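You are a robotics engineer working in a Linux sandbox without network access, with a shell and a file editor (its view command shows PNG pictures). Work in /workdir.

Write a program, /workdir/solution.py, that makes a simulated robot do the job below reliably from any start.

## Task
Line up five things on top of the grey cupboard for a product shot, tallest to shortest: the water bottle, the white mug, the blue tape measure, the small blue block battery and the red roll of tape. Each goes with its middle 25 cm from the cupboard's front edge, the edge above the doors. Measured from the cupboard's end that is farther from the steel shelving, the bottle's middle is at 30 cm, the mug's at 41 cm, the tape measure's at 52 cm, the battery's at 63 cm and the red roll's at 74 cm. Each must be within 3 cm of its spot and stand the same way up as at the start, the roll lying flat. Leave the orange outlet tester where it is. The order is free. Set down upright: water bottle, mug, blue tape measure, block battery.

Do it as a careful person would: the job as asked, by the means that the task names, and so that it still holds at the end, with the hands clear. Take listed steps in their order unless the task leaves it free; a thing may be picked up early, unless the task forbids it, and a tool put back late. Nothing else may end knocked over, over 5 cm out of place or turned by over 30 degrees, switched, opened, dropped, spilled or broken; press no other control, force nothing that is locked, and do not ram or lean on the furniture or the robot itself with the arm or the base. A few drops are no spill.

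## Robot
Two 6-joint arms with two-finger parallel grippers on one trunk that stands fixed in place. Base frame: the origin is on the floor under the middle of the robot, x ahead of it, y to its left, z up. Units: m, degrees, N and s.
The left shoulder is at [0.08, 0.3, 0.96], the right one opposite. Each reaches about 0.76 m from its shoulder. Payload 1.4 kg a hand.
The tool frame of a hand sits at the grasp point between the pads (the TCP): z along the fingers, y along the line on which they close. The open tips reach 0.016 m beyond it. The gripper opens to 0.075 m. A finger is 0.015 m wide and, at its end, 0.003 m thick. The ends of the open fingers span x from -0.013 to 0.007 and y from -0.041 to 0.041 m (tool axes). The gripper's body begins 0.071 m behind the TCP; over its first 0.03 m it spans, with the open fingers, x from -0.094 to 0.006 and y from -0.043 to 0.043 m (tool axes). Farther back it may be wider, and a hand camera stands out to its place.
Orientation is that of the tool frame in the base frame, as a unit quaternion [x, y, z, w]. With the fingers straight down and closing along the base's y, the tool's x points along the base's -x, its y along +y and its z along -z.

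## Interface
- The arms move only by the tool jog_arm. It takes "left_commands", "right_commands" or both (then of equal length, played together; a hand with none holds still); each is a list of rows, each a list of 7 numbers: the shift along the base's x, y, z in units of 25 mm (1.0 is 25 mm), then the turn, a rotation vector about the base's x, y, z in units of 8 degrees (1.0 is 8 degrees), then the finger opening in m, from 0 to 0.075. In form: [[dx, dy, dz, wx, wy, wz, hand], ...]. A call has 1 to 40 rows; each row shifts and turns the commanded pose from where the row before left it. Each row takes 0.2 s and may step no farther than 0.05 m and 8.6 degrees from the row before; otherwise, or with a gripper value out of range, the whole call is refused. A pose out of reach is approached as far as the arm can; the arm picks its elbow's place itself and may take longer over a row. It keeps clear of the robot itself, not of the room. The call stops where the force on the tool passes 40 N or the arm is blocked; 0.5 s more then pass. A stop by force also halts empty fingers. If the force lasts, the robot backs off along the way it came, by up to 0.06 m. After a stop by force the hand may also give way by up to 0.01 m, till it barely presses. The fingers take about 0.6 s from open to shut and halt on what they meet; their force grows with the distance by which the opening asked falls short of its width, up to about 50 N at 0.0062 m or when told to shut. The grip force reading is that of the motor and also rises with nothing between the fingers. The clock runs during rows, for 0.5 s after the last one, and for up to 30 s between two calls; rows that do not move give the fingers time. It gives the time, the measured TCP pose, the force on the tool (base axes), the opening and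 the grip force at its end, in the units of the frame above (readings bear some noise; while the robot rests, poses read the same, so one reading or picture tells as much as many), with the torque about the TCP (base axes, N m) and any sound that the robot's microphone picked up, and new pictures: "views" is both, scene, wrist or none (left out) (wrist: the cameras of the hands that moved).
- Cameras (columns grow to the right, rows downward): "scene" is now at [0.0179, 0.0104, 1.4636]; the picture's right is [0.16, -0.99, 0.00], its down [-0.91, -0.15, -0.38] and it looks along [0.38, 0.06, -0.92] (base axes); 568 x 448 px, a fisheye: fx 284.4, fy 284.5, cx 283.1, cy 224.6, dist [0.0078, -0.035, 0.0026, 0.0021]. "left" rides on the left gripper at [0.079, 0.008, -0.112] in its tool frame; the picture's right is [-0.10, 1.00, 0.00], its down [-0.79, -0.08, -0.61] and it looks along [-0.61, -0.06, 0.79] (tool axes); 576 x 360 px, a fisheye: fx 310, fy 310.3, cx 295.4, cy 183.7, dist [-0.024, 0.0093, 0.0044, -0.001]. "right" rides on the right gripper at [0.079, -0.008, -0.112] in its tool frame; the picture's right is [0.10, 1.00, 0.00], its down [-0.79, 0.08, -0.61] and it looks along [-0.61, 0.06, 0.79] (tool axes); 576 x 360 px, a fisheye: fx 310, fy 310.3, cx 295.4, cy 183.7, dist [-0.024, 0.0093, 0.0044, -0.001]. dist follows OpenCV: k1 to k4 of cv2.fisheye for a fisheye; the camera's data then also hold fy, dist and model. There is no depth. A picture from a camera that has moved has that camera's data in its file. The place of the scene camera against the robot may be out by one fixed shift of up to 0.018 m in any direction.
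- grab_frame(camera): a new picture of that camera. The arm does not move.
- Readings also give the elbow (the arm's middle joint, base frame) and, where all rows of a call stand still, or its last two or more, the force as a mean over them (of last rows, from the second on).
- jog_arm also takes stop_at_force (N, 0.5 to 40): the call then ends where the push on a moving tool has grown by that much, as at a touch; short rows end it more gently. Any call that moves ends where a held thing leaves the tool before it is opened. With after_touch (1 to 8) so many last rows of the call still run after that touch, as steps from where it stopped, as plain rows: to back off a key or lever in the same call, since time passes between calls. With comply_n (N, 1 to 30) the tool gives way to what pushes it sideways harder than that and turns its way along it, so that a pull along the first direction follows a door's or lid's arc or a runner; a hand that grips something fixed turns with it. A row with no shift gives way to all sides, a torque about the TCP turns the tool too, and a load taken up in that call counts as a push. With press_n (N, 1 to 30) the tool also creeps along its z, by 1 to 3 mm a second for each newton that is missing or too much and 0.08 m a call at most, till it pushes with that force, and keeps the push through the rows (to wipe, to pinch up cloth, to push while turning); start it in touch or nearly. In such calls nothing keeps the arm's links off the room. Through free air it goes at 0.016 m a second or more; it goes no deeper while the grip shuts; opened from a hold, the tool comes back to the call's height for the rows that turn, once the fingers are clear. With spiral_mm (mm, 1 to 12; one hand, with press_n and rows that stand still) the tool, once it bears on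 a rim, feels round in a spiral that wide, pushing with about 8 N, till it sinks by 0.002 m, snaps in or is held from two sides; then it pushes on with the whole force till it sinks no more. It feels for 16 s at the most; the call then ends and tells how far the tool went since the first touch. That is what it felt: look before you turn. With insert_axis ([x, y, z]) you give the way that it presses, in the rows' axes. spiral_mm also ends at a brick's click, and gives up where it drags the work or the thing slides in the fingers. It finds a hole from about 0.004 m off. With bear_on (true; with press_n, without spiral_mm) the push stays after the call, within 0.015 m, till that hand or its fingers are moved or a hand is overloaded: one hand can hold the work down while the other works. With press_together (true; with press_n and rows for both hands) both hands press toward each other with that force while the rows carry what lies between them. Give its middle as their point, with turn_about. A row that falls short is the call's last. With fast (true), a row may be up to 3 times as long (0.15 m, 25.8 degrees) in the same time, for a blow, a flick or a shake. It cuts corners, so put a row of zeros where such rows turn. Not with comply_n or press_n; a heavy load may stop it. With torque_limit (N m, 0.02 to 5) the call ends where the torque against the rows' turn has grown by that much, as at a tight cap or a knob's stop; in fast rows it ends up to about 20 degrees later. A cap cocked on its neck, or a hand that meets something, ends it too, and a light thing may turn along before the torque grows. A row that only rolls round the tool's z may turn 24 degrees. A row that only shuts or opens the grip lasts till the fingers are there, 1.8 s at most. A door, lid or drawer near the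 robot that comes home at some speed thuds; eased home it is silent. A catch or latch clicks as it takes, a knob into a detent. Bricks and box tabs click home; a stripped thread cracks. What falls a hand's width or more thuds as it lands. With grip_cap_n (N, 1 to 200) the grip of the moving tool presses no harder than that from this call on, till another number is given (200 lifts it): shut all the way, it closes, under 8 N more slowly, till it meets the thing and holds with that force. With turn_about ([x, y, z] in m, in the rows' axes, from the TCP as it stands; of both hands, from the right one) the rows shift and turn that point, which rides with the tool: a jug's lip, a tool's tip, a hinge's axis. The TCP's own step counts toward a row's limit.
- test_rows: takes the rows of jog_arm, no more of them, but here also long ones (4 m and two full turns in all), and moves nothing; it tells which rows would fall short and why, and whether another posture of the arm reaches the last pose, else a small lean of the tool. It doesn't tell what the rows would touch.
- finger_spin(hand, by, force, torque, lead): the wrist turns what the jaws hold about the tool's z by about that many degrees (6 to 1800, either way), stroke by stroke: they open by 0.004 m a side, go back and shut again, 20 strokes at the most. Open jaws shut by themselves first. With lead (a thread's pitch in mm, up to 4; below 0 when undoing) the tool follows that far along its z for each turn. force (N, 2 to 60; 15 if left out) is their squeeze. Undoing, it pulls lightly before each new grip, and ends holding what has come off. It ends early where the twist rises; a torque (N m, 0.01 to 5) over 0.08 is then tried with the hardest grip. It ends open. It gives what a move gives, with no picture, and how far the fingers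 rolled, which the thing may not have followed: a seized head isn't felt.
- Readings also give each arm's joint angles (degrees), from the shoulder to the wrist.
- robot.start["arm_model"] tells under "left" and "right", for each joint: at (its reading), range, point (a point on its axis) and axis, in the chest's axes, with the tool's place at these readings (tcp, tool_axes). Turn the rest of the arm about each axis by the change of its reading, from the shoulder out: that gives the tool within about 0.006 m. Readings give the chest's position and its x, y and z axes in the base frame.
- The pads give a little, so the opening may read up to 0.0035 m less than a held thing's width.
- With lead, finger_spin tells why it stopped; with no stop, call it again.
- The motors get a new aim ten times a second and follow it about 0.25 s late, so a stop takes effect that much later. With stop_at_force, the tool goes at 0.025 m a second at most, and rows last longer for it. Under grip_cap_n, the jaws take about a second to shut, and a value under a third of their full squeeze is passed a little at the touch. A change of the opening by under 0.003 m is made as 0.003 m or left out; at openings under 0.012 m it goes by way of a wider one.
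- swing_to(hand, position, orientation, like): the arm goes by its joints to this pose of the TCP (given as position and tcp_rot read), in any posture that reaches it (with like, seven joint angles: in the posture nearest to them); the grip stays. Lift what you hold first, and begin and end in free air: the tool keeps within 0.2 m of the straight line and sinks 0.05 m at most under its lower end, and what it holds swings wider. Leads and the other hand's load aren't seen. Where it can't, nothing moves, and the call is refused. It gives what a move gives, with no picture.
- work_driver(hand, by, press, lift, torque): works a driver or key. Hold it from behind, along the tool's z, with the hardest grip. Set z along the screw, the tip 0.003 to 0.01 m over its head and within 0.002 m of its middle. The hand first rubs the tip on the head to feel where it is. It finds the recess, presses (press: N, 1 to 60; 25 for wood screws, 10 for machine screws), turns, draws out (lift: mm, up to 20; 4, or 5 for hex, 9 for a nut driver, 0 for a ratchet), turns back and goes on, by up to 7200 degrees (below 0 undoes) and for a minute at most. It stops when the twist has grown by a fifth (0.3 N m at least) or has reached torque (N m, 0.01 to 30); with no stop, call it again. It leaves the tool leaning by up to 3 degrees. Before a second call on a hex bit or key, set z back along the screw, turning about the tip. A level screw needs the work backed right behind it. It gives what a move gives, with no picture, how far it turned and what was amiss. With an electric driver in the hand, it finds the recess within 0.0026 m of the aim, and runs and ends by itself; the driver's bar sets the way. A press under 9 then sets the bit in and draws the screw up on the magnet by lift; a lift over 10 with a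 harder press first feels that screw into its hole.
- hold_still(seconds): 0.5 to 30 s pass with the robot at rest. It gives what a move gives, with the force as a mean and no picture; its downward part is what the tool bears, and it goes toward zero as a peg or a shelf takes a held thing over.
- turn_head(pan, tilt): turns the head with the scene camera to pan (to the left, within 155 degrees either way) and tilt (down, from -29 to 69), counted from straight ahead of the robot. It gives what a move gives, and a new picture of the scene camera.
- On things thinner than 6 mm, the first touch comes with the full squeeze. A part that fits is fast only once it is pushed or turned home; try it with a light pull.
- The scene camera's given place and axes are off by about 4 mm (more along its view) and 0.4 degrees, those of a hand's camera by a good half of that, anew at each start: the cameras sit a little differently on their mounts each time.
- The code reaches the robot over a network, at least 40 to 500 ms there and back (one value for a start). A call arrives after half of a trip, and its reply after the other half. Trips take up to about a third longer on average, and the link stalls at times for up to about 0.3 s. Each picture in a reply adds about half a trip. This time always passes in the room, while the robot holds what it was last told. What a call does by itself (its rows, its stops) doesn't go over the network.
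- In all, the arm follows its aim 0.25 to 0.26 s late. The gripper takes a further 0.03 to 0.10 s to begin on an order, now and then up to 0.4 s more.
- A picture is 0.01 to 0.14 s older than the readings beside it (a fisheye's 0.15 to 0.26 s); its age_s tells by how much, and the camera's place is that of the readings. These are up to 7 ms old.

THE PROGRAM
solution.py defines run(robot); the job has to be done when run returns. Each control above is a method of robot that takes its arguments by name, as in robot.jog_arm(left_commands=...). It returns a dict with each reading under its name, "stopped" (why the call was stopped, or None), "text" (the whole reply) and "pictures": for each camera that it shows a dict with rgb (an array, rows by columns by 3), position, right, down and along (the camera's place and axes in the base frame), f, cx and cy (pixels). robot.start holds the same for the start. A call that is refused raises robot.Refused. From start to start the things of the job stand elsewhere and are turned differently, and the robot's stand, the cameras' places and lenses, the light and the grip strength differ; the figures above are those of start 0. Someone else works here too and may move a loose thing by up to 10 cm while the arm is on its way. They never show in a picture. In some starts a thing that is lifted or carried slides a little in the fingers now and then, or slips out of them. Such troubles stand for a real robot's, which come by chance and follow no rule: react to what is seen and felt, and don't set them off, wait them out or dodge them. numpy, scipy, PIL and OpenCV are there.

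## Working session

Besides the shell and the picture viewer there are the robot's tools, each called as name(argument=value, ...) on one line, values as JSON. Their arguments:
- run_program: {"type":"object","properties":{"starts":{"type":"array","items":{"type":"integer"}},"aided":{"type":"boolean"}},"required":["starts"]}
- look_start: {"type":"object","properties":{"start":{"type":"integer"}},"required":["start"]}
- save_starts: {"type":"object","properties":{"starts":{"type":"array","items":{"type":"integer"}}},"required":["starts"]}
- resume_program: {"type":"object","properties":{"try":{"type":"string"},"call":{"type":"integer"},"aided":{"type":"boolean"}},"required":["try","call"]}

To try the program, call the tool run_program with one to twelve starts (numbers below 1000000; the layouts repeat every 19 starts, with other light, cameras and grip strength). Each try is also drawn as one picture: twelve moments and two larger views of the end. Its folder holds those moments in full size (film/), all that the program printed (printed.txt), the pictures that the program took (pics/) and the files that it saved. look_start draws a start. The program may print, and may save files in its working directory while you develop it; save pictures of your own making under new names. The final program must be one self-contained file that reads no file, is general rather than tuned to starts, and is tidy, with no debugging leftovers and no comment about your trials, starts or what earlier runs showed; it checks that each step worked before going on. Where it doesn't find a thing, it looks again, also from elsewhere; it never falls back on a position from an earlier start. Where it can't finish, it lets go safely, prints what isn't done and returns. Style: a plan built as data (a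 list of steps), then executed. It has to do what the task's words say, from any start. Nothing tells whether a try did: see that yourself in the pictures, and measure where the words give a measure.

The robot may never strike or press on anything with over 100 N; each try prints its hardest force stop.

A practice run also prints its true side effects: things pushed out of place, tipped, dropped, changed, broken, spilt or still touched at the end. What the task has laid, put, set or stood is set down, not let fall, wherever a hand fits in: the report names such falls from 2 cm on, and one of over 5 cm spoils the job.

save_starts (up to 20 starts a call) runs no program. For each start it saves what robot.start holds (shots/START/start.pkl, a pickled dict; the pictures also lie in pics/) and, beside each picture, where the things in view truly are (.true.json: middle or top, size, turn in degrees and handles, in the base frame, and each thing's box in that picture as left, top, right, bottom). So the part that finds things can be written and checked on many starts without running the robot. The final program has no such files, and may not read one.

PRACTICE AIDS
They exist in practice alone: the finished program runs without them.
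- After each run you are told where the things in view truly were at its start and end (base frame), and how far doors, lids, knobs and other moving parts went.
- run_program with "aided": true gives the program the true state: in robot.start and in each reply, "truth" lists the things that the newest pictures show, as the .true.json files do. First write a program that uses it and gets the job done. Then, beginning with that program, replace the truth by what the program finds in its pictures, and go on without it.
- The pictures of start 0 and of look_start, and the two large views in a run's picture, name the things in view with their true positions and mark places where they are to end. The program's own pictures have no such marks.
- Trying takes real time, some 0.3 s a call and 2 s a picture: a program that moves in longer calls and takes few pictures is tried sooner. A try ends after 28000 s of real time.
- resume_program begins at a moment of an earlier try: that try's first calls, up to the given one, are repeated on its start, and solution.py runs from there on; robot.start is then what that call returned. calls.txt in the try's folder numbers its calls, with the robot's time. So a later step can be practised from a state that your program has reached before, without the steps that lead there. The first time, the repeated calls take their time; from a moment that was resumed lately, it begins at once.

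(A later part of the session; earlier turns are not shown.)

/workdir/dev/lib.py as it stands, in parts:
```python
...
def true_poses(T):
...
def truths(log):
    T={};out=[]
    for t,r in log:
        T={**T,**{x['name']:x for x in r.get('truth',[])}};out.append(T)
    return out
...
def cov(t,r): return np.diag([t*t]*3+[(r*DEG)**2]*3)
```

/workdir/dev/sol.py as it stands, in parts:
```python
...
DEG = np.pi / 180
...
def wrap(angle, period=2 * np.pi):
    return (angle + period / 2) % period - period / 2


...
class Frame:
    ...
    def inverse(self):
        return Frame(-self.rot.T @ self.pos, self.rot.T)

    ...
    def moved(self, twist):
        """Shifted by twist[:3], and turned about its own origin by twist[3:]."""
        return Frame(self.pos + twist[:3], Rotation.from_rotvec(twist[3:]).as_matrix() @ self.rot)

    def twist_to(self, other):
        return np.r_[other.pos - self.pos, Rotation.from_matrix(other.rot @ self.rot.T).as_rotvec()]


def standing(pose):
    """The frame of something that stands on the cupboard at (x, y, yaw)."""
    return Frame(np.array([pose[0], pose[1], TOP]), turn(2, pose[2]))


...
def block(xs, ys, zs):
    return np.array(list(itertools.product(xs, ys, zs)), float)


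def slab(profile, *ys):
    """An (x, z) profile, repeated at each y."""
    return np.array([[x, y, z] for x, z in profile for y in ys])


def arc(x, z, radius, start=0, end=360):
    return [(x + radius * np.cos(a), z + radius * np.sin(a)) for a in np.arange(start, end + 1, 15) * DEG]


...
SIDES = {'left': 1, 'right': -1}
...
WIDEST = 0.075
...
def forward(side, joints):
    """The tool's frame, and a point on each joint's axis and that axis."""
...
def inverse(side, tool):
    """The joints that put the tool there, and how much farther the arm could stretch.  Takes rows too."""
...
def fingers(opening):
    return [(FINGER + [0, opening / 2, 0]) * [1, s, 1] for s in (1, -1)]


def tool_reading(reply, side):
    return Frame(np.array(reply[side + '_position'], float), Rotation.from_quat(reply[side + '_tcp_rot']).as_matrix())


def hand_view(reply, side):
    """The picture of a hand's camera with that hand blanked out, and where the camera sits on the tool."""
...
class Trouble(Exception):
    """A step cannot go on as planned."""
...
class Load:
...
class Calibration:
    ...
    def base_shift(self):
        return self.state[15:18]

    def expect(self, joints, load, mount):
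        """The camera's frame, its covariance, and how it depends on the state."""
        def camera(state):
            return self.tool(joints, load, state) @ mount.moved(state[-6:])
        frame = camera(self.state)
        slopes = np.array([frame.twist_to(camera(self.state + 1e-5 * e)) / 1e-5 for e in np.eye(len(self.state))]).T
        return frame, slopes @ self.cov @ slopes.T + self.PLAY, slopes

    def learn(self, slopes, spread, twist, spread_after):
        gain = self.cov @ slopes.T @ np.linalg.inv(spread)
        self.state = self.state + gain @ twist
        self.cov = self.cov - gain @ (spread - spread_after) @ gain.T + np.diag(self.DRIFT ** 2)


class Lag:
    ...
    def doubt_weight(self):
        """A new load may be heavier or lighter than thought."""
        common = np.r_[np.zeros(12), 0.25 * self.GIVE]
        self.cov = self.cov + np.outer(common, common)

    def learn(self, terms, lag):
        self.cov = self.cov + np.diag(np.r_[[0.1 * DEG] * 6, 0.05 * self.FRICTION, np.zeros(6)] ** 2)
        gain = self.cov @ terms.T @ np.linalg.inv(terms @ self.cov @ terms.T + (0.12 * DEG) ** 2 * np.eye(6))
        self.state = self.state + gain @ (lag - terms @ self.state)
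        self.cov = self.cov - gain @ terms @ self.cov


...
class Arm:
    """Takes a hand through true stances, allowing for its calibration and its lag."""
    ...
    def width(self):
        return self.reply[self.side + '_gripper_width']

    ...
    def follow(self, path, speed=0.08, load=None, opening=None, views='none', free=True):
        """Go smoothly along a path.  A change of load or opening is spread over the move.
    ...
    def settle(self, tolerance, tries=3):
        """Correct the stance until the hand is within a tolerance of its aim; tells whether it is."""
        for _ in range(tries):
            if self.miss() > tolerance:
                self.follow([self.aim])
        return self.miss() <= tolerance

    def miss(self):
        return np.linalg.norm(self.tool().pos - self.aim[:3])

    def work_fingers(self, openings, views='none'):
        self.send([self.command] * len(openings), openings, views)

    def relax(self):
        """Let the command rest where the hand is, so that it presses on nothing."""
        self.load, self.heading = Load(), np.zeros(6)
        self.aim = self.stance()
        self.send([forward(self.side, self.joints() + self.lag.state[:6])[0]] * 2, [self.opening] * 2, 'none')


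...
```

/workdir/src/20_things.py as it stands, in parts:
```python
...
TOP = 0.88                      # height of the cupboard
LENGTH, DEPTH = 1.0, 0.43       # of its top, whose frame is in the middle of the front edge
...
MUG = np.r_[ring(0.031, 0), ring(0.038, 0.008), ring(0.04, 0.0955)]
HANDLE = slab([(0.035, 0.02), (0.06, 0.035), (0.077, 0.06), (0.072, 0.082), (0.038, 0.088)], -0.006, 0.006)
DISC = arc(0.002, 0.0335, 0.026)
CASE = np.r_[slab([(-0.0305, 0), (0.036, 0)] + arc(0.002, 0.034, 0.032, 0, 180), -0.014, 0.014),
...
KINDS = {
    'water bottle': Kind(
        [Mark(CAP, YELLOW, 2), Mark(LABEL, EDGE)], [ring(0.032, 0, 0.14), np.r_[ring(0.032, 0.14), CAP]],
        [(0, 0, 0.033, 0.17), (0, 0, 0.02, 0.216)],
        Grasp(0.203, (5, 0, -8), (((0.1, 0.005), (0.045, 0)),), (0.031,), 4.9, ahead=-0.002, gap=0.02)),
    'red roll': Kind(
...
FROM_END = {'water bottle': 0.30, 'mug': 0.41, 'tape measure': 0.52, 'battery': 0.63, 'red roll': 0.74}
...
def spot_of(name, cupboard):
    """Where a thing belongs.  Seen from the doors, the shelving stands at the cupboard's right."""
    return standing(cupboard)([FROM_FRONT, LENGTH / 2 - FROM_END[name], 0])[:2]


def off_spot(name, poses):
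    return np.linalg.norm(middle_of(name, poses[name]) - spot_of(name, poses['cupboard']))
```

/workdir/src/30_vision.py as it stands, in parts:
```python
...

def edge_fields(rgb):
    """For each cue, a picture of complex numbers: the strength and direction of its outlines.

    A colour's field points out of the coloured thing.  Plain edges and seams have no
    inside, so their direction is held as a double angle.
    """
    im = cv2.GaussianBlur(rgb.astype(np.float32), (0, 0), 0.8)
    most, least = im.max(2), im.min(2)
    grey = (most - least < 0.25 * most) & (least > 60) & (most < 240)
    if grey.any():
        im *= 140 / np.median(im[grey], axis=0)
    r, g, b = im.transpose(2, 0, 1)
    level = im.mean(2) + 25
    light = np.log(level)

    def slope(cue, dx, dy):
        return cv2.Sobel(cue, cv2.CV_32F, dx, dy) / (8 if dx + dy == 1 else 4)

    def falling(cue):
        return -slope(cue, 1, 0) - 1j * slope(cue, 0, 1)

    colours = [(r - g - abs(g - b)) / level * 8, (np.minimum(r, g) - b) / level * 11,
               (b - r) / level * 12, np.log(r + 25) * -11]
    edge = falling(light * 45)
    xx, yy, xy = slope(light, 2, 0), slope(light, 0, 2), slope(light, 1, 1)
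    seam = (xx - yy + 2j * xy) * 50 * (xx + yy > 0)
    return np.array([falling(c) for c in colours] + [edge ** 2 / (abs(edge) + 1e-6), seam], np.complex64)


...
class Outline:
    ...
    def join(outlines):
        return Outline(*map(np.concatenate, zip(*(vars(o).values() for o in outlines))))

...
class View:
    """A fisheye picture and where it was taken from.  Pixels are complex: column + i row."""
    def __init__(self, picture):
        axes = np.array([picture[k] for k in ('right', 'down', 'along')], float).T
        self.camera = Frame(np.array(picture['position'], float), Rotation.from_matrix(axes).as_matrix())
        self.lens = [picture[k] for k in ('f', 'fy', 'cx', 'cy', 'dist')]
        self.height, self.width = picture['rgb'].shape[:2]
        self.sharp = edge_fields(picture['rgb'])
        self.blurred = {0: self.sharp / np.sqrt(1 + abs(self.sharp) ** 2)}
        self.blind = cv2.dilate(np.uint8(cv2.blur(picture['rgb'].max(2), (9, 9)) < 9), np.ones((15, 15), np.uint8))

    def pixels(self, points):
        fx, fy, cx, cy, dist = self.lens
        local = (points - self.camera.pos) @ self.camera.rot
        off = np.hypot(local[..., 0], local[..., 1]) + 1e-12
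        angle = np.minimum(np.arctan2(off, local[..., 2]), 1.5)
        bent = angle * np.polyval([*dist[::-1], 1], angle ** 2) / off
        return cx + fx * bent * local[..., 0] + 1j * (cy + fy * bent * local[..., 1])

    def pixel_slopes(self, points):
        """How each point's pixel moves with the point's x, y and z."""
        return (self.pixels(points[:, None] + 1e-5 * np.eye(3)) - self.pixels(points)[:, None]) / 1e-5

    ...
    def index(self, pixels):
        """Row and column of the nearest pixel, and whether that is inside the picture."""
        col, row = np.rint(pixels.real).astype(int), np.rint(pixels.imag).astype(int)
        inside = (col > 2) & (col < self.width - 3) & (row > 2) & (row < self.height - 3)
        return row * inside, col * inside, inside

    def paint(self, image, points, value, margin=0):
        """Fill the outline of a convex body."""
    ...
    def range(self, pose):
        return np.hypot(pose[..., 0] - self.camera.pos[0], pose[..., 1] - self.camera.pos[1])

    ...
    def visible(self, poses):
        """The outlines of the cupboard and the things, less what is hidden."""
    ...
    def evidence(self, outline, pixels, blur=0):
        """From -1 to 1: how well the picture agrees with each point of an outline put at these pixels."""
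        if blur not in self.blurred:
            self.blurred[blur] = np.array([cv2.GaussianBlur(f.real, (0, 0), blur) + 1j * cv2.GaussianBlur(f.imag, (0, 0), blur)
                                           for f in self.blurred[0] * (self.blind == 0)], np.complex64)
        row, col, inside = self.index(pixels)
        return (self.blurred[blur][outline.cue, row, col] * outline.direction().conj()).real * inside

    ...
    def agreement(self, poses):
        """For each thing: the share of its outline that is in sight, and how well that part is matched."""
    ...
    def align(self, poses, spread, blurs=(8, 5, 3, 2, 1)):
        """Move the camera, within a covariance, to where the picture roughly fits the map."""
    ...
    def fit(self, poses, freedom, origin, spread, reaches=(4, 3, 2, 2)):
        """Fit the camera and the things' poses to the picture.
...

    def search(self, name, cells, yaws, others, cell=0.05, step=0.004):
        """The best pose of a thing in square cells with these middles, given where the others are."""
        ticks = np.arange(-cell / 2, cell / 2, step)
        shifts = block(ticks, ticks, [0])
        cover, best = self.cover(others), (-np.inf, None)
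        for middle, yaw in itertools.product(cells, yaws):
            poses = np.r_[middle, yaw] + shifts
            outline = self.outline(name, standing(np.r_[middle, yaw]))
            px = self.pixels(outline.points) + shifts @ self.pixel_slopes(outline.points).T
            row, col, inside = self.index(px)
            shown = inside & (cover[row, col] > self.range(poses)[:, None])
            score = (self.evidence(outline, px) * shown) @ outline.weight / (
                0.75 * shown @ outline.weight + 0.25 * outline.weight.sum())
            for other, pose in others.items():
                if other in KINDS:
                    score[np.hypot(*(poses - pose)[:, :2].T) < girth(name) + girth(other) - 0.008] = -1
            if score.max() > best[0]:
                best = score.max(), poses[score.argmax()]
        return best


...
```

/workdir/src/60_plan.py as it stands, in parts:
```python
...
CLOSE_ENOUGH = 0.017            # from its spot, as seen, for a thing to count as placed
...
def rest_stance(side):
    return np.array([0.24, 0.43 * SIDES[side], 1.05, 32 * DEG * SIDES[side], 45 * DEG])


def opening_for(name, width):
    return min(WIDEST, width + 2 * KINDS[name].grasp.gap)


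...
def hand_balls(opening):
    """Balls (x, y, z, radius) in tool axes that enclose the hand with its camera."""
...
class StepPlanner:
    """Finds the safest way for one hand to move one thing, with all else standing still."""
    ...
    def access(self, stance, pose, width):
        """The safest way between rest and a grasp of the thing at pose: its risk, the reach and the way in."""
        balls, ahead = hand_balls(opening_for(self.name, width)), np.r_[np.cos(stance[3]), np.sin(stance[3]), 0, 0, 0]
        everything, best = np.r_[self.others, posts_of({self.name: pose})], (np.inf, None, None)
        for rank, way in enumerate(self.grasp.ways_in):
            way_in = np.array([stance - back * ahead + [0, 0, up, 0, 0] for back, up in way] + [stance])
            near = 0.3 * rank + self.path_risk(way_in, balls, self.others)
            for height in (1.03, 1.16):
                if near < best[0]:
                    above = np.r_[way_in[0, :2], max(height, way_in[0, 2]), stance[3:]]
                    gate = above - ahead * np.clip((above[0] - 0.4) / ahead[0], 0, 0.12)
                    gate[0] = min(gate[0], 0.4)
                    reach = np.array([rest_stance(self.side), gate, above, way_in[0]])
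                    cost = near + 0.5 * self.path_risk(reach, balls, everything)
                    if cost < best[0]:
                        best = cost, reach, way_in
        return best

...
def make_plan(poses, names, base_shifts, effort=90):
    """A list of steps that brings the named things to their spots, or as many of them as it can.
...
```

```bash
cd /workdir/src; python3 - <<'E'
s=open('30_vision.py').read()
s=s.replace("""        self.sharp = edge_fields(picture['rgb'])
""","""        self.grey = cv2.cvtColor(np.ascontiguousarray(picture['rgb'], np.uint8), cv2.COLOR_RGB2GRAY)
        self.sharp = edge_fields(picture['rgb'])
""")
a=s.index('    def search('); 
s=s[:a]+'''    def search(self, name, cells, yaws, others, step=0.004, blur=0):
        """The best score and pose of a thing in the square cells with these middles, given the others."""
        ticks = np.arange(-CELL / 2, CELL / 2, step)
        shifts = block(ticks, ticks, [0])
        cover, best = self.cover(others), (-np.inf, None)
        for middle, yaw in itertools.product(cells, yaws):
            poses = np.r_[middle, yaw] + shifts
            outline = self.outline(name, standing(np.r_[middle, yaw]))
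            px = self.pixels(outline.points) + shifts @ self.pixel_slopes(outline.points).T
            row, col, inside = self.index(px)
            shown = inside & (cover[row, col] > self.range(poses)[:, None])
            score = (self.evidence(outline, px, blur) * shown) @ outline.weight / (
                0.75 * shown @ outline.weight + 0.25 * outline.weight.sum())
            for other in set(others) & set(KINDS):
                score[np.hypot(*(poses - others[other])[:, :2].T) < girth(name) + girth(other) - 0.008] = -1
            if score.max() > best[0]:
                best = score.max(), poses[score.argmax()]
        return best

    def find_cupboard(self):
        """The cupboard's pose, or None.  Levels the camera and sets its height by it."""
        cells = block(np.arange(0.35, 0.61, CELL), np.arange(-0.4, 0.41, CELL), [0])[:, :2]
        pose = self.search('cupboard', cells, np.arange(-9, 10, 3) * DEG, {}, step=0.0125, blur=3)[1]
        origin, spread = self.camera, np.diag(np.r_[1e-4, 1e-4, 0.012, 0.6 * DEG, 0.6 * DEG, 1e-4] ** 2)
        poses = self.fit({'cupboard': pose}, {'cupboard': (0.05, 0.05, 0.1)}, origin, spread, (8, 6, 4, 3, 2, 2))[0]
        return poses['cupboard'] if self.agreement(poses)['cupboard'][1] > 0.65 else None

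    def refine(self, name, poses, shift=0.01, spin=0.5):
        """The poses with one thing fitted closely to the picture; the camera stays."""
        return self.fit(poses, {name: (shift, shift, spin)}, self.camera, 1e-10 * np.eye(6))[0]

    def find(self, name, others):
        """Where a thing stands on the cupboard, or None."""
        cells = standing(others['cupboard'])(
            block(np.arange(0.01, DEPTH, CELL), np.arange(CELL / 2 - LENGTH / 2, LENGTH / 2, CELL), [0]))[:, :2]
        period = KINDS[name].period
        score, pose = self.search(name, cells, np.arange(0, period or 1e-9, 30 * DEG), others)
        if period:
            score, pose = self.search(name, [pose[:2]], np.arange(0, period, 10 * DEG), others, step=0.002)
        poses = self.refine(name, {**others, name: pose})
        share, match = self.agreement(poses)[name]
        return poses[name] if score > 0.3 and share > 0.25 and match > MATCH else None

    def handle_yaw(self, poses):
        """The way the mug's handle points: where white shows beside its body, or else where it is hidden."""
        pose = poses['mug']
        hidden = np.uint8(self.cover({n: p for n, p in poses.items() if n != 'mug'}) < np.inf)
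        self.paint(hidden, standing(pose)(MUG), 1, 1)
        bright = np.tanh((self.grey / (cv2.medianBlur(self.grey, 15) + 1.0) - 1) / 0.12)
        yaws = pose[2] + np.arange(-180, 180, 5) * DEG
        row, col, inside = self.index(self.pixels(np.array([standing([*pose[:2], yaw])(HANDLE_CORE) for yaw in yaws])))
        score = ((bright[row, col] - 0.3) * inside * (hidden[row, col] == 0)).sum(1)
        return wrap(yaws[np.argmax(score + 0.2 * np.cos(yaws - pose[2]))])


def girth(name):
    """How near to its middle another thing can come."""
    return np.abs(KINDS[name].solids[0][:, :2]).max(0).min()
'''
s=s.replace('''def edge_fields''','''CELL = 0.05                     # things are sought in squares of this size
MATCH = 0.45                    # the least agreement with a picture at which a thing counts as seen


def edge_fields''',1)
open('30_vision.py','w').write(s)
s=open('20_things.py').read()
s=s.replace("DISC = arc","HANDLE_CORE = slab(arc(0.045, 0.058, 0.027, -75, 90), 0)\nDISC = arc")
open('20_things.py','w').write(s)
s=open('60_plan.py').read()
s=s.replace("""                    if cost < best[0]:
                        best = cost, reach, way_in""","""                    best = min(best, (cost, reach, way_in), key=lambda b: b[0])""")
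s=s.replace("""                if near < best[0]:
                    above""","""                if near <= best[0]:
                    above""")
s=s.replace("best = min(best, (cost, reach, way_in), key=lambda b: b[0])","best = (cost, reach, way_in) if cost < best[0] or best[1] is None else best")
open('60_plan.py','w').write(s)
E
cat > 70_job.py <<'E'


# ---------------------------------------------------------------- doing the job

HEAD_TURNS = [(0, 45), (-25, 55), (12, 35)]         # pan from the cupboard's middle, and tilt; degrees
MOVED = 0.012                   # a thing that is farther than this from where a step expects it spoils the step
MOST_STEPS = 20


def lookouts(side):
    """Stances before the cupboard from which a hand's camera has its top in view."""
    s = SIDES[side]
    return [np.array([x, y * s, z, yaw * s * DEG, pitch * DEG])
            for x, y, z, yaw, pitch in [(0.35, 0.27, 1.05, -15, 60), (0.37, 0.14, 1.02, -35, 48), (0.37, 0.42, 1.0, -12, 48)]]


class Job:
    def __init__(self, robot):
        self.robot = robot
        self.arms = {side: Arm(robot, side) for side in SIDES}
        self.poses = {}                 # the map: (x, y, yaw) of the cupboard and of each thing
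        self.head_error = np.zeros(6)
        self.head_pan = 0.0

    # -- looking

    def scene_view(self, reply):
        """The head camera's picture, placed by the cupboard, with the arms blanked out."""
        view = View(reply['pictures']['scene'])
        for side, arm in self.arms.items():
            tool, joints = arm.tool(), forward(side, arm.joints())[1]
            corners = block((-1, 1), (-1, 1), (-1, 1))
            bodies = [tool(ball[:3] + (ball[3] + 0.005) * corners) for ball in hand_balls(arm.width())]
            bodies += [tool(finger) for finger in fingers(arm.width())]
            bodies += [np.r_[a + 0.05 * corners, b + 0.05 * corners] for a, b in zip(joints[1:4], joints[2:5])]
            for body in bodies:
                view.paint(view.blind, body, 1, 2)
        if self.poses:
            given, view.camera = view.camera, view.camera.moved(self.head_error)
            view.fit({'cupboard': self.poses['cupboard']}, {}, view.camera, np.diag(np.r_[[0.002] * 3, [0.2 * DEG] * 3] ** 2))
        return view

    def turn_head(self, pan, tilt):
        return self.robot.turn_head(pan=float(self.head_pan + pan), tilt=tilt)

    def find_cupboard(self):
        for pan, tilt in HEAD_TURNS:
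            view = self.scene_view(self.turn_head(pan, tilt))
            given = view.camera
            pose = view.find_cupboard()
            if pose is not None:
                self.poses, self.head_error = {'cupboard': pose}, given.twist_to(view.camera)
                self.head_pan = np.arctan2(pose[1], pose[0] + DEPTH) / DEG
                return
        raise Trouble('the cupboard was not found')

    def map_things(self, view, seen):
        """Add the things that this view shows to those seen so far; first where they were, then anywhere."""
        for name in [n for n in KINDS if n in self.poses and n not in seen]:
            poses = view.refine(name, {**self.poses, **seen})
            share, match = view.agreement(poses)[name]
            if share > 0.25 and match > MATCH + 0.1:
                seen[name] = poses[name]
        for name in [n for n in KINDS if n not in seen]:
            pose = view.find(name, seen)
            if pose is not None:
                seen[name] = pose

    def survey(self):
        """Make the map anew, with the arms at rest.  What the head doesn't see is sought from the hands."""
        seen = {'cupboard': self.poses['cupboard']}
        for pan, tilt in HEAD_TURNS:
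            view = self.scene_view(self.turn_head(pan, tilt))
            self.map_things(view, seen)
            if 'mug' in seen:
                seen['mug'] = np.r_[seen['mug'][:2], view.handle_yaw(seen)]
            if set(KINDS) <= set(seen):
                break
        for arm in self.arms.values():
            if not set(KINDS) <= set(seen):
                for stance in lookouts(arm.side):
                    arm.follow([stance], speed=0.2, views='wrist')
                    self.map_things(self.place_hand(arm, seen)[0], seen)
                arm.follow([rest_stance(arm.side)], speed=0.2)
        self.poses = seen

    def place_hand(self, arm, poses, target=None):
        """Fit the hand's newest picture to a map, and learn from it where the hand is.

        Returns the view and the poses as they best fit it.
        """
        view, mount = hand_view(arm.reply, arm.side)
        expected, spread, slopes = arm.calibration.expect(arm.joints(), arm.load, mount)
        view.camera = expected
        if len(view.visible(poses).points) < 10:
            return view, poses
        view.align(poses, 1.5 * spread)
        freedom = {n: (0.004, 0.004, 0.3) if n == target else (0.002, 0.002, 0.1) for n in poses if n in KINDS}
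        fitted, spread_after = view.fit(poses, freedom, expected, spread)
        shares, matches = np.transpose(list(view.agreement(fitted).values()))
        twist = expected.twist_to(view.camera)
        if shares @ matches > MATCH * shares.sum() and twist @ np.linalg.solve(spread, twist) < 50:
            arm.calibration.learn(slopes, spread, twist, spread_after)
            return view, fitted
        view.camera = expected
        return view, poses

    def calibrate(self, arm):
        for stance in lookouts(arm.side):
            arm.follow([stance], speed=0.2, views='wrist')
            self.place_hand(arm, self.poses)
        arm.follow([rest_stance(arm.side)], speed=0.2)

    def check_others(self, arm, name):
        """Raise Trouble if the head camera shows that something else has gone from its place."""
        view = self.scene_view(arm.reply)
        for other, (share, match) in view.agreement(self.poses).items():
            if other not in (name, 'cupboard') and share > 0.7 and match < 0.25:
                raise Trouble(f'the {other} has been moved')

    def sight(self, arm, step):
        """Look at the thing from the hand; returns how far the step's stances have to shift to suit it."""
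        view, poses = self.place_hand(arm, self.poses, step.name)
        share, match = view.agreement(poses)[step.name]
        shift = poses[step.name][:2] - step.start[:2]
        if share > 0.15 and match < 0.35 or np.linalg.norm(shift) > MOVED:
            raise Trouble(f'the {step.name} is not where it was')
        self.poses[step.name] = poses[step.name]
        return np.r_[shift, 0, 0, 0]

    # -- handling

    def approach(self, arm, step):
        arm.follow(step.reach[1:], speed=0.2, opening=opening_for(step.name, step.width), views='both')
        self.check_others(arm, step.name)
        shift = self.sight(arm, step)
        arm.follow([step.way_in[1] + shift], speed=0.06, views='wrist')
        shift = self.sight(arm, step)
        arm.follow(step.way_in[1:] + shift, speed=0.04, views='both')
        self.check_others(arm, step.name)
        arm.aim = step.way_in[-1] + self.sight(arm, step)
        arm.settle(0.003, tries=2)
        if arm.miss() > 0.008:
            raise Trouble(f'the hand did not get to the {step.name}')

    def check_grip(self, arm, step):
        if not min(step.width - 0.006, step.width / 1.25) - 0.002 < arm.width() < step.width + 0.009:
            raise Trouble(f'the {step.name} is not in the fingers')

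    def take(self, arm, step):
        grasp = KINDS[step.name].grasp
        arm.work_fingers([*np.linspace(arm.opening, step.width, 6)[1:], 0, 0, 0])
        self.check_grip(arm, step)
        arm.aim = arm.stance()
        centre = arm.tool().inverse()(standing(self.poses[step.name])([0, 0, min(grasp.height, 0.1)]))
        arm.lag.doubt_weight()
        arm.follow([np.r_[arm.aim[:2], step.carry[1, 2:]]], speed=0.02, load=Load(grasp.weight, centre))
        arm.settle(0.004)
        self.check_grip(arm, step)

    def bring(self, arm, step):
        arm.follow(step.carry[2:-1], speed=0.06)
        arm.settle(0.005)
        self.check_grip(arm, step)

    def let_go(self, arm, step):
        """Set down what the hand holds, if anything, and open the fingers."""
        grasp = KINDS[step.name].grasp
        if arm.load.weight and arm.width() > 0.002:
            down = np.r_[arm.aim[:2], TOP + grasp.height, arm.aim[3:]]
            arm.follow([down], speed=0.02, free=False)
            arm.follow([down - [0, 0, 0.003, 0, 0]], load=Load(), free=False)
            self.poses[step.name] = step.end + np.r_[arm.stance()[:2] - step.carry[-1, :2], 0]
        if arm.opening < step.width:
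            arm.relax()
            arm.work_fingers([*np.linspace(arm.width(), opening_for(step.name, step.width), 5), *[opening_for(step.name, step.width)] * 2])

    def withdraw(self, arm, step):
        """Take the empty hand back to rest from wherever it is."""
        arm.aim = arm.stance()
        if np.linalg.norm(arm.aim[:3] - step.way_out[0, :3]) < 0.02:
            way_out = step.way_out
        else:
            planner = StepPlanner(step.name, self.poses, arm.side, arm.calibration.base_shift())
            way_out = np.vstack(planner.access(arm.aim, self.poses[step.name], step.width)[1:])[::-1]
        close = len(way_out) - len(step.reach)
        arm.follow(way_out[1:close] + (arm.aim - way_out[0]) * [1, 1, 0, 0, 0], speed=0.05)
        arm.follow(way_out[close + 1:], speed=0.2, opening=WIDEST)

    def carry_out(self, step):
        """Do one step, and bring the hand back to rest come what may; tells whether it went as planned."""
        arm = self.arms[step.side]
        try:
            for phase in (self.approach, self.take, self.bring):
                phase(arm, step)
            return True
        except Trouble as trouble:
            print(trouble)
            return False
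        finally:
            for phase in (self.let_go, self.withdraw):
                for _ in range(3):
                    try:
                        phase(arm, step)
                        break
                    except Trouble as trouble:
                        print(trouble)

    # -- the whole job

    def unplaced(self):
        return [n for n in FROM_END if n not in self.poses or off_spot(n, self.poses) > CLOSE_ENOUGH]

    def plan(self):
        shifts = {side: arm.calibration.base_shift() for side, arm in self.arms.items()}
        return make_plan(self.poses, [n for n in FROM_END if n in self.poses], shifts)

    def work(self):
        for arm in self.arms.values():
            arm.follow([arm.aim + [-0.04, 0, 0.09, 0, -10 * DEG], rest_stance(arm.side)], speed=0.15)
        self.find_cupboard()
        self.survey()
        for arm in self.arms.values():
            self.calibrate(arm)
        self.survey()
        plan = []
        for _ in range(MOST_STEPS):
            plan = plan or self.plan()
            if not plan:
                break
            step = plan.pop(0)
            expected = {**self.poses, step.name: step.end}
            went_well = self.carry_out(step)
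            self.survey()
            if not went_well or set(expected) != set(self.poses) or any(
                    np.linalg.norm(self.poses[n][:2] - expected[n][:2]) > 0.006 for n in expected):
                plan = []


def run(robot):
    job = Job(robot)
    try:
        job.work()
    except (Trouble, robot.Refused) as trouble:
        print(trouble)
    left = job.unplaced()
    print('Not done: ' + ', '.join(left) if left else 'All five things stand at their spots.')
E
cd ../dev; cat > ts.py <<'E'
from lib import *
class R: pass
for s in range(1,13):
    log=pickle.load(open(f'../runs/005_start{s}/log.pkl','rb')); P=true_poses(truths(log)[-1]); t=time.time()
    r=R(); r.start=log[5][1]; j=Job(r); v=j.scene_view(r.start); c=v.find_cupboard(); t1=time.time()
    seen={'cupboard':c}; j.map_things(v,seen); seen['mug'][2]=v.handle_yaw(seen); ag=v.agreement(seen)
    F=standing(P['cupboard'])@standing(c).inverse()
    print(s,'%.0f %.0f'%(t1-t,time.time()-t1),((c-P['cupboard'])*[1e3,1e3,1/DEG]).round(1),' '.join('%s %d,%d,%d %.2f'%(n[:3],*((F([*p[:2],TOP])[:2]-P[n][:2])*1e3).round(),wrap(p[2]-P[n][2],KINDS[n].period or 7)/DEG*(n in('mug','battery','tape measure')),ag[n][1]) for n,p in seen.items() if n in KINDS))
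E
export OMP_NUM_THREADS=1 OPENBLAS_NUM_THREADS=1; python3 ts.py
```

```text
1 1 3 [-6.5 -5.3 -0.1] wat -4,-2,0 0.70 red 2,-1,0 0.89 out 2,1,0 0.60 tap -1,0,4 0.76 bat 2,-1,-1 0.79 mug 1,0,-4 0.80
2 1 3 [-12.4  12.9   0.2] wat -2,-1,0 0.76 red 1,0,0 0.90 out 2,2,0 0.64 tap 0,0,5 0.77 bat 1,-2,-5 0.75 mug -3,2,-36 0.82
3 1 3 [-4.2  2.5  0.4] wat -1,0,0 0.75 red 2,-1,0 0.90 out 1,1,0 0.64 tap -2,0,6 0.74 bat -3,1,2 0.87 mug -4,2,-38 0.88
4 1 3 [ 3.2 -7.4  0.1] wat -2,0,0 0.81 red 2,-1,0 0.89 out 1,1,0 0.64 tap 0,-1,6 0.80 bat 1,-3,28 0.79 mug -2,2,7 0.82
5 1 3 [7.1 4.6 0. ] wat -2,0,0 0.80 red 2,-1,0 0.89 out 1,2,0 0.63 tap 0,0,6 0.77 bat -1,-1,-9 0.68 mug -1,2,0 0.83
6 1 3 [12.5 -4.8 -0. ] wat -2,0,0 0.77 red 2,-1,0 0.88 out 1,2,0 0.62 tap -1,0,4 0.80 bat -3,2,0 0.79 mug -4,2,-3 0.79
7 1 3 [-8.7 -2.7 -0.2] wat -2,0,0 0.79 red 2,-1,0 0.88 out 2,1,0 0.61 tap -1,0,4 0.77 bat 1,-2,17 0.66 mug -2,1,-4 0.76
8 1 3 [ 0.5 10.3  0.3] wat -2,0,0 0.79 red 2,-1,0 0.89 out 1,1,0 0.63 tap -1,0,6 0.79 bat 0,-2,-9 0.83 mug 1,0,2 0.85
9 1 3 [ 3.6  1.3 -0.4] wat 0,0,0 0.74 red 3,-1,0 0.87 out 2,1,0 0.62 tap -2,0,5 0.79 bat 1,-5,9 0.79 mug -5,2,-35 0.88
10 1 3 [ 1.2 -4.9  0.2] wat -2,0,0 0.79 red 2,-1,0 0.88 out 2,1,0 0.62 tap -1,0,5 0.75 bat -1,0,-8 0.80 mug -3,2,-4 0.81
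11 1 3 [-0.2 -8.5  0. ] wat -2,0,0 0.80 red 1,-1,0 0.89 out 1,1,0 0.64 tap -1,0,5 0.79 bat 0,-2,-6 0.84 mug 1,0,5 0.85
12 1 3 [-4.2  9.9  0.2] wat 1,0,0 0.76 red 2,0,0 0.91 out 1,2,0 0.64 tap -1,0,5 0.78 bat 0,-1,2 0.85 mug 1,0,-1 0.87
```

```bash
cd /workdir/dev; df -h /workdir | tail -1; cat > wrap.py <<'E'


# ---- development logging
import pickle, sys, time, traceback
np.set_printoptions(precision=4, suppress=True, linewidth=200)
_LOG = []
def _note(*a):
    with open('notes.txt', 'a') as f: print(*a, file=f)
def _pack(r):
    r = dict(r)
    if r.get('pictures'):
        r['pictures'] = {k: {**p, 'rgb': cv2.imencode('.png', np.ascontiguousarray(p['rgb']))[1]} for k, p in r['pictures'].items()}
    return r
def _where():
    return '/'.join(f.name for f in traceback.extract_stack() if hasattr(Job, f.name) and f.name not in ('work', 'carry_out', '__init__'))
class _Spy:
    def __init__(s, r): s.r, s.start, s.Refused = r, r.start, r.Refused; _LOG.append(('start', _pack(r.start)))
    def __getattr__(s, name):
        def call(**k):
            r = getattr(s.r, name)(**k); _LOG.append((_where(), {**_pack(r), 'args': k}))
            if r.get('stopped'): _note('STOP', len(_LOG) - 1, r['stopped'])
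            return r
        return call
_U = np.array([1e3] * 3 + [1 / DEG] * 2)
def _hook(cls, name, after):
    f = getattr(cls, name)
    def g(self, *a, **k):
        try:
            out = f(self, *a, **k)
        except Trouble as t:
            if cls is Job and name in ('approach', 'take', 'bring', 'let_go', 'withdraw'): _note('TROUBLE', len(_LOG) - 1, name, t)
            raise
        after(self, out, *a, **k); return out
    setattr(cls, name, g)
def _sent(arm, out, *a, **k):
    _LOG[-1][1]['dev'] = dict(side=arm.side, aim=arm.aim.copy(), stance=arm.stance(), command=(arm.command.pos, arm.command.rot), heading=arm.heading.copy(), load=(arm.load.weight, np.array(arm.load.centre)), cal=arm.calibration.state.copy(), cov=arm.calibration.cov.copy(), lag=arm.lag.state.copy())
    _note(' ', len(_LOG) - 1, _LOG[-1][0], arm.side[0], 't%.0f' % arm.reply['clock'], 'aim', (arm.aim * _U).round().astype(int), 'err', ((arm.stance() - arm.aim) * _U).round(1), 'w%.1f' % (arm.width() * 1e3), 'F', np.round(arm.reply[arm.side + '_ft_force']).astype(int), 'sl%.0f' % (1e3 * inverse(arm.side, tool_reading(arm.reply, arm.side))[1]))
_hook(Arm, 'send', _sent)
_hook(Calibration, 'learn', lambda c, o, sl, sp, tw, af: _note('    learn', (tw * ([1e3] * 3 + [1 / DEG] * 3)).round(1), 'chi %.0f' % (tw @ np.linalg.solve(sp, tw))))
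def _placed(j, out, arm, poses, target=None):
    _LOG[-1][1]['fit'] = dict(before={n: p.copy() for n, p in poses.items()}, poses=out[1], camera=(out[0].camera.pos, out[0].camera.rot), target=target)
    _note('    hand', 'REJECTED' if out[1] is poses else '', ' '.join('%s %.1f/%.2f' % (n[:3], *a) for n, a in out[0].agreement(out[1]).items() if a[0] > 0), ((out[1][target] - poses[target]) * [1e3, 1e3, 1 / DEG]).round(1) if target else '')
_hook(Job, 'place_hand', _placed)
def _surveyed(j, o):
    _LOG[-1][1]['map'] = dict(j.poses); _LOG[-1][1]['head'] = j.head_error
    _note('MAP', len(_LOG) - 1, ' '.join('%s %d,%d,%d' % (n[:3], *(p * [1e3, 1e3, 1 / DEG]).round()) for n, p in j.poses.items()))
_hook(Job, 'survey', _surveyed)
_hook(Job, 'plan', lambda j, plan: _note('PLAN', ' | '.join('%s %s %.1f y%.0f>%.0f p%.0f%s%s' % (s.name[:3], s.side[0], s.cost, s.carry[0, 3] / DEG, s.carry[-1, 3] / DEG, s.carry[0, 4] / DEG, ' D' if len(s.carry) > 4 else '', ' TMP' if np.linalg.norm(s.end[:2] - spot_of(s.name, j.poses['cupboard'])) > .03 else '') for s in plan)))
for _n in ('approach', 'take', 'bring', 'let_go', 'withdraw'): _hook(Job, _n, lambda *a, **k: None)
_run = run
def run(robot):
    try: _run(_Spy(robot))
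    finally: pickle.dump(_LOG, open('log.pkl', 'wb'))
E
cat > mk.sh <<'E'
#!/bin/sh
cd /workdir; if [ "$1" = final ]; then cat src/*.py > solution.py; else cat src/*.py dev/wrap.py $1 > solution.py; fi; python3 -m py_compile solution.py && rm -rf __pycache__
E
chmod +x mk.sh; ./mk.sh
cat >> lib.py <<'E'
def load(run):
    d=sorted(glob.glob(f'/workdir/runs/{run}*'))[0] if '/' not in run else run
    log=pickle.load(open(d+'/log.pkl','rb'))
    for t,r in log:
        for p in (r.get('pictures') or {}).values():
            if p['rgb'].ndim<3: p['rgb']=cv2.imdecode(p['rgb'],1)
    return log
E
```

```text
/dev/vda        252G  1.8G   80G   3% /
```

run_program(starts=[1], aided=true)

```text
start 1: the program ran to its end; ended at 225 s after 84 calls; force stops 0; side effects: none; picture: runs/006_start1/film.png
truly, at the start (base frame, m): water bottle middle [0.57, 0.071, 0.986], turned -78.0 degrees; gear cupboard top top [0.683, -0.15, 0.88], turned -90.0 degrees; mug middle [0.556, -0.072, 0.927], turned 0.0 degrees; tape measure middle [0.591, -0.328, 0.913], turned 0.0 degrees; block battery middle [0.69, -0.445, 0.904], turned -35.0 degrees; insulating tape middle [0.492, -0.24, 0.889], turned -180.0 degrees; outlet tester middle [0.56, 0.234, 0.894], turned 0.0 degrees; right gear cupboard door middle [0.457, -0.399, 0.68], turned to 0.0 degrees (shut 0.0, open 108.0); left gear cupboard door middle [0.457, 0.099, 0.68], turned to 0.0 degrees (shut 0.0, open 108.0); lid middle [0.57, 0.071, 1.09], turned -78.0 degrees
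truly, at the end (base frame, m): water bottle middle [0.722, 0.045, 0.986], turned -74.0 degrees; gear cupboard top top [0.683, -0.15, 0.88], turned -90.0 degrees; mug middle [0.71, -0.065, 0.927], turned 4.0 degrees; tape measure middle [0.717, -0.17, 0.913], turned 10.0 degrees; block battery middle [0.718, -0.28, 0.904], turned 10.0 degrees; insulating tape middle [0.72, -0.39, 0.889], turned 167.0 degrees; outlet tester middle [0.56, 0.234, 0.894], turned 0.0 degrees; right gear cupboard door middle [0.457, -0.399, 0.68], turned to 0.0 degrees (shut 0.0, open 108.0)
truly, parts that move: right gear cupboard door turns from 0 (shut) to 108 (open) degrees: 0 at the start, 0 to 0 on the way, 0 at the end; left gear cupboard door turns from 0 (shut) to 108 (open) degrees: 0 at the start, 0 to 0 on the way, 0 at the end
Not done: mug
```

```bash
cd /workdir/runs/006_start1; sed -n '/PLAN/,$p' notes.txt | cut -c1-170 | sed 's/  */ /g' | head -90
```

```text
PLAN wat l 0.2 y-22>-20 p5 | tap r 1.5 y5>10 p33 | bat r 0.9 y-33>10 p35 | red r 1.3 y3>-10 p39 | mug r 4.2 y22>30 p29
 14 approach l t45 aim [ 467 104 1088 -22 5] err [ 0.3 0.9 -0.7 0.1 0.1] w72.0 F [-4 1 -1] sl235
 learn [-0.9 -0.4 -0.1 0.2 0.1 -0.1] chi 1
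 hand cup 0.0/0.75 wat 0.7/0.53 tap 0.5/0.55 bat 0.1/0.62 mug 0.1/0.92 [ 1. 2.9 -0.2]
 15 approach l t47 aim [ 519 86 1083 -22 5] err [-0.3 0.9 0. 0.2 0.2] w72.0 F [-3 1 -1] sl196
 learn [-0.2 -0.1 -0.1 0.1 0. 0. ] chi 0
 hand wat 0.7/0.51 tap 0.2/0.55 mug 0.2/0.84 [-1.4 0.5 1.6]
 16 approach l t50 aim [ 559 69 1083 -22 5] err [ 0. 0.2 1. -0.2 -0.2] w72.0 F [-4 2 -1] sl160
 learn [-0.1 0.1 0.2 0.1 -0. -0. ] chi 0
 hand cup 0.0/0.64 wat 0.7/0.48 tap 0.1/0.23 bat 0.2/0.12 mug 0.1/0.95 [0. 0.3 3.4]
 17 take l t52 aim [ 559 69 1083 -22 5] err [-0. 0. 0.4 -0.2 0.1] w30.2 F [-3 0 1] sl159
 18 take l t55 aim [ 559 69 1099 -22 5] err [ 2.9 -0. -0.5 0.5 -0.3] w30.2 F [-3 2 -8] sl150
 19 bring l t59 aim [ 708 45 1099 -20 5] err [-3. 0.3 16.4 -0.3 -1.8] w30.2 F [-8 3 -7] sl23
 20 bring l t60 aim [ 708 45 1099 -20 5] err [ 0. -0.2 4.4 -0.1 -0.4] w30.2 F [-8 4 -5] sl22
 21 let_go l t62 aim [ 708 45 1083 -20 5] err [ 2. -0.6 7. 0.1 -1. ] w30.2 F [ 8 -4 -2] sl27
 22 let_go l t65 aim [ 708 45 1080 -20 5] err [ 2.2 -0.8 6.8 -0.1 -1.5] w30.2 F [ 7 -3 2] sl30
 23 let_go l t66 aim [ 711 44 1087 -20 3] err [-0.8 -1.9 0.1 -0.2 0. ] w30.2 F [-7 2 -2] sl30
 24 let_go l t69 aim [ 711 44 1087 -20 3] err [-0.9 -1.9 0.4 -0.2 0. ] w71.2 F [-1 -1 0] sl30
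 25 withdraw l t72 aim [ 616 77 1088 -20 5] err [ 0.3 -2.6 -5.1 -0.1 0.6] w71.2 F [ 9 -3 1] sl114
 26 withdraw l t77 aim [ 240 430 1050 32 45] err [ 0.3 0.8 -1.4 0.2 0.1] w74.2 F [-1 -1 -3] sl214
MAP 27 cup 460,-155,0 wat 713,40,-14 red 486,-246,3 out 555,221,-2 tap 582,-333,5 bat 685,-452,147 mug 530,-77,7
 28 approach r t83 aim [ 523 -339 976 5 33] err [ 0.2 0.7 -0.1 0. 0. ] w60.5 F [-1 -1 1] sl174
 learn [ 0. -0.1 -0.6 0.1 -0. 0.1] chi 0
 hand cup 0.3/0.75 wat 0.9/0.73 red 0.6/0.81 tap 1.0/0.40 bat 1.0/0.75 mug 0.4/0.59 [ 0.3 -1.2 -1.1]
 29 approach r t85 aim [ 558 -337 946 5 33] err [-0.3 -0.2 0.2 -0.1 -0. ] w60.5 F [-4 -1 -1] sl159
 learn [-0.5 -0.1 -1.2 0.1 0.2 0.1] chi 2
 hand cup 0.3/0.65 wat 0.9/0.66 red 0.4/0.79 tap 1.0/0.47 bat 1.0/0.81 [0.7 0.4 1.6]
 30 approach r t88 aim [ 583 -334 926 5 33] err [-0.3 0.6 0.5 -0. 0.1] w60.5 F [-4 0 0] sl143
 learn [-0.1 -0.1 -0.9 0.1 0.1 0.1] chi 1
 hand cup 0.3/0.61 wat 1.0/0.65 red 0.2/0.60 tap 1.0/0.49 bat 1.0/0.80 [-0.9 -0.5 -1.6]
 31 take r t91 aim [ 582 -334 926 5 33] err [ 1.3 1.2 0.6 -0.1 0. ] w31.7 F [-2 0 1] sl143
 32 take r t92 aim [ 584 -333 942 5 33] err [ -1.7 0.4 -10.9 -0.1 1.4] w31.7 F [ 0 0 -5] sl137
 33 take r t94 aim [ 584 -333 942 5 33] err [ 0.3 0.6 -1. -0. 0.1] w31.7 F [ 1 -1 -4] sl137
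 34 bring r t98 aim [ 710 -175 942 10 33] err [ 1. -0.7 16.8 -0.1 -1.5] w31.7 F [-3 -1 -2] sl9
 35 bring r t100 aim [ 710 -175 942 10 33] err [-2.6 -0.2 -4.3 0. 0.6] w31.7 F [-2 -1 -1] sl11
 36 bring r t101 aim [ 710 -175 942 10 33] err [-1.3 0. -4.2 0. 0.5] w31.7 F [-1 -1 -2] sl10
 37 let_go r t103 aim [ 710 -175 926 10 33] err [ 1.5 0.2 6.8 0. -0.5] w31.7 F [ 6 1 -2] sl13
 38 let_go r t105 aim [ 710 -175 923 10 33] err [ 0.9 -0.3 6.8 -0.1 -0.4] w31.7 F [-6 -2 -3] sl14
 39 let_go r t106 aim [ 711 -176 930 10 33] err [-0.1 -0.3 0.2 -0. 0. ] w31.7 F [0 0 0] sl14
 40 let_go r t108 aim [ 711 -176 930 10 33] err [ 1.5 -0.4 3.3 0.2 -0.4] w60.5 F [-6 -1 -1] sl13
 41 withdraw r t111 aim [ 653 -187 976 10 33] err [ 4.8 0.5 2.8 0. -1. ] w60.5 F [6 1 0] sl50
 42 withdraw r t116 aim [ 240 -430 1050 -32 45] err [-0.1 0.3 -1.3 0.3 0.8] w73.4 F [ 1 2 -3] sl213
MAP 43 cup 460,-155,0 wat 713,39,-19 red 486,-246,3 out 555,221,-3 tap 710,-175,14 bat 685,-452,147 mug 531,-77,3
 44 approach r t122 aim [ 632 -418 964 -33 35] err [ 0.1 2.3 8.3 0.3 -0.8] w47.7 F [-4 0 1] sl56
 learn [ 1.4 0.7 -0. 0.1 -0.2 0.1] chi 1
 hand cup 0.3/0.77 bat 1.0/0.74 [-3.7 0.7 -0.3]
 45 approach r t124 aim [ 658 -436 934 -33 35] err [-2.2 1.5 -3.5 -0.1 0.7] w47.7 F [-8 0 2] sl42
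 learn [-0.4 0.1 -1.2 0.1 0.2 0. ] chi 2
 hand cup 0.2/0.73 bat 1.0/0.84 [0.6 0.2 6.8]
 46 approach r t126 aim [ 680 -450 914 -33 35] err [ 1. 0.8 1. -0.3 -0.3] w47.7 F [-8 2 0] sl25
 learn [-0. 0.1 -1.1 0.1 0.1 0. ] chi 1
 hand cup 0.2/0.66 bat 1.0/0.85 [0.2 0.2 0.2]
 47 take r t129 aim [ 680 -450 914 -33 35] err [ 1.5 0.4 -0.1 0.3 -0.1] w16.5 F [3 0 1] sl24
 48 take r t131 aim [ 681 -449 930 -33 35] err [-0. -0.7 -3.7 0. 0.4] w16.5 F [-6 2 -1] sl19
 49 bring r t136 aim [ 707 -286 930 10 35] err [-0. -1.7 3.7 -0.3 -0.3] w16.5 F [-6 0 -1] sl19
 50 let_go r t138 aim [ 707 -286 914 10 35] err [ 1.4 0.1 3.2 0.3 -0.6] w16.5 F [8 0 2] sl23
 51 let_go r t140 aim [ 707 -286 911 10 35] err [ 1.5 -0. 3.1 -0.1 -0.5] w16.5 F [-3 0 1] sl23
 52 let_go r t140 aim [ 708 -286 914 10 35] err [ 0.2 -0.3 0.4 -0.1 -0.1] w16.5 F [-3 0 -1] sl24
 53 let_go r t142 aim [ 708 -286 914 10 35] err [ 0.7 -0.8 1.3 0.1 -0.1] w45.4 F [-4 0 0] sl23
 54 withdraw r t145 aim [ 650 -297 964 10 35] err [ 3.8 0.6 1.3 0.2 -0.6] w45.4 F [6 0 0] sl58
 55 withdraw r t150 aim [ 240 -430 1050 -32 45] err [-2. 1. 1.6 -0.3 -0.5] w73.4 F [ 0 1 -2] sl214
MAP 56 cup 460,-155,0 wat 713,40,-29 red 486,-246,3 out 555,221,-2 tap 710,-175,14 bat 712,-288,178 mug 531,-77,2
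 57 approach r t155 aim [ 419 -249 948 3 39] err [-1. 0.8 -3.6 0.3 0.8] w73.4 F [-1 0 3] sl247
 learn [-0.3 0.4 2.2 -0. -0.2 -0.1] chi 3
 hand cup 0.5/0.78 red 1.0/0.84 out 0.2/0.80 tap 1.0/0.67 bat 1.0/0.80 mug 0.8/0.70 [-3.3 0.7 -1.6]
 58 approach r t157 aim [ 446 -247 910 3 39] err [-0.5 -0.2 -2.5 0.3 0.6] w73.4 F [-2 0 1] sl248
 learn [-0.8 0.8 0.2 -0.1 -0. 0.1] chi 1
 hand cup 0.4/0.66 red 1.0/0.66 tap 0.8/0.91 bat 0.9/0.82 mug 0.7/0.76 [-0.6 0. 1.2]
 59 approach r t160 aim [ 475 -245 898 3 39] err [-2.1 -0. -2.3 0.2 0.3] w73.4 F [-4 -1 2] sl230
 learn [-0.3 0.5 0.7 0. 0. 0.1] chi 1
 hand cup 0.3/0.64 red 1.0/0.55 tap 0.7/0.62 bat 0.7/0.79 mug 0.7/0.79 [-0.1 0.2 -2.4]
 60 take r t163 aim [ 475 -245 898 3 39] err [0.4 0.1 0.1 0.1 0.1] w60.8 F [-3 0 0] sl228
 61 take r t165 aim [ 475 -245 914 3 39] err [ 2.1 -0.3 3.4 0.2 -0.8] w60.8 F [ 1 0 -2] sl221
 62 take r t166 aim [ 475 -245 914 3 39] err [ 0.9 -0. 2.2 -0.1 -0.1] w60.8 F [-1 0 1] sl220
 63 bring r t172 aim [ 698 -394 914 -10 39] err [ 1. 0.5 2.7 0.2 -0.3] w60.8 F [-4 0 1] sl11
 64 let_go r t174 aim [ 698 -394 898 -10 39] err [ 0.7 -0.3 6.4 -0.2 -0.7] w60.8 F [3 0 1] sl16
 65 let_go r t175 aim [ 698 -394 895 -10 39] err [ 4.1 -1.2 5.8 -0. -1.7] w60.8 F [4 0 3] sl17
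 66 let_go r t176 aim [ 702 -395 901 -10 37] err [ 1.8 0.6 0.6 -0.1 -0.5] w60.8 F [-2 0 0] sl17
 67 let_go r t179 aim [ 702 -395 901 -10 37] err [-0. 0.3 -1.5 -0.2 -0.1] w74.6 F [-1 0 0] sl18
 68 withdraw r t182 aim [ 643 -385 948 -10 39] err [ 0.3 -0.7 -6.2 -0.2 0.2] w74.6 F [ 6 -1 1] sl55
 69 withdraw r t186 aim [ 240 -430 1050 -32 45] err [-2.4 1.1 -0.1 0.1 -0.2] w74.6 F [ 2 2 -3] sl218
MAP 70 cup 460,-155,0 wat 713,39,-38 red 717,-398,-11 out 555,221,-3 tap 710,-175,14 bat 713,-288,177 mug 530,-77,7
PLAN mug r 4.4 y17>30 p29
 71 approach r t192 aim [ 493 -51 1028 17 29] err [ 1. 2.1 -1.3 -0.1 0.3] w36.6 F [-2 -1 0] sl129
 learn [-0.3 0.3 -1.3 -0.1 0.2 0.2] chi 2
 hand cup 0.2/0.80 wat 0.9/0.73 red 0.1/0.77 out 1.0/0.59 tap 1.0/0.75 bat 1.0/0.81 mug 0.5/0.71 [0.2 0.2 1.9]
 72 approach r t195 aim [519 -44 996 17 29] err [-0.6 -1.4 -1.5 -0.2 0.4] w36.6 F [-3 -2 1] sl127
 learn [-0.4 0.2 -1.4 -0.2 0.1 0.1] chi 2
 hand cup 0.2/0.79 wat 0.9/0.66 out 1.0/0.58 tap 0.8/0.79 bat 1.0/0.78 mug 0.6/0.78 [-0.1 -0.3 -0.1]
 73 approach r t197 aim [522 -43 968 17 29] err [ 0.6 0.6 2.5 -0.1 -0.2] w36.6 F [-1 1 2] sl135
```

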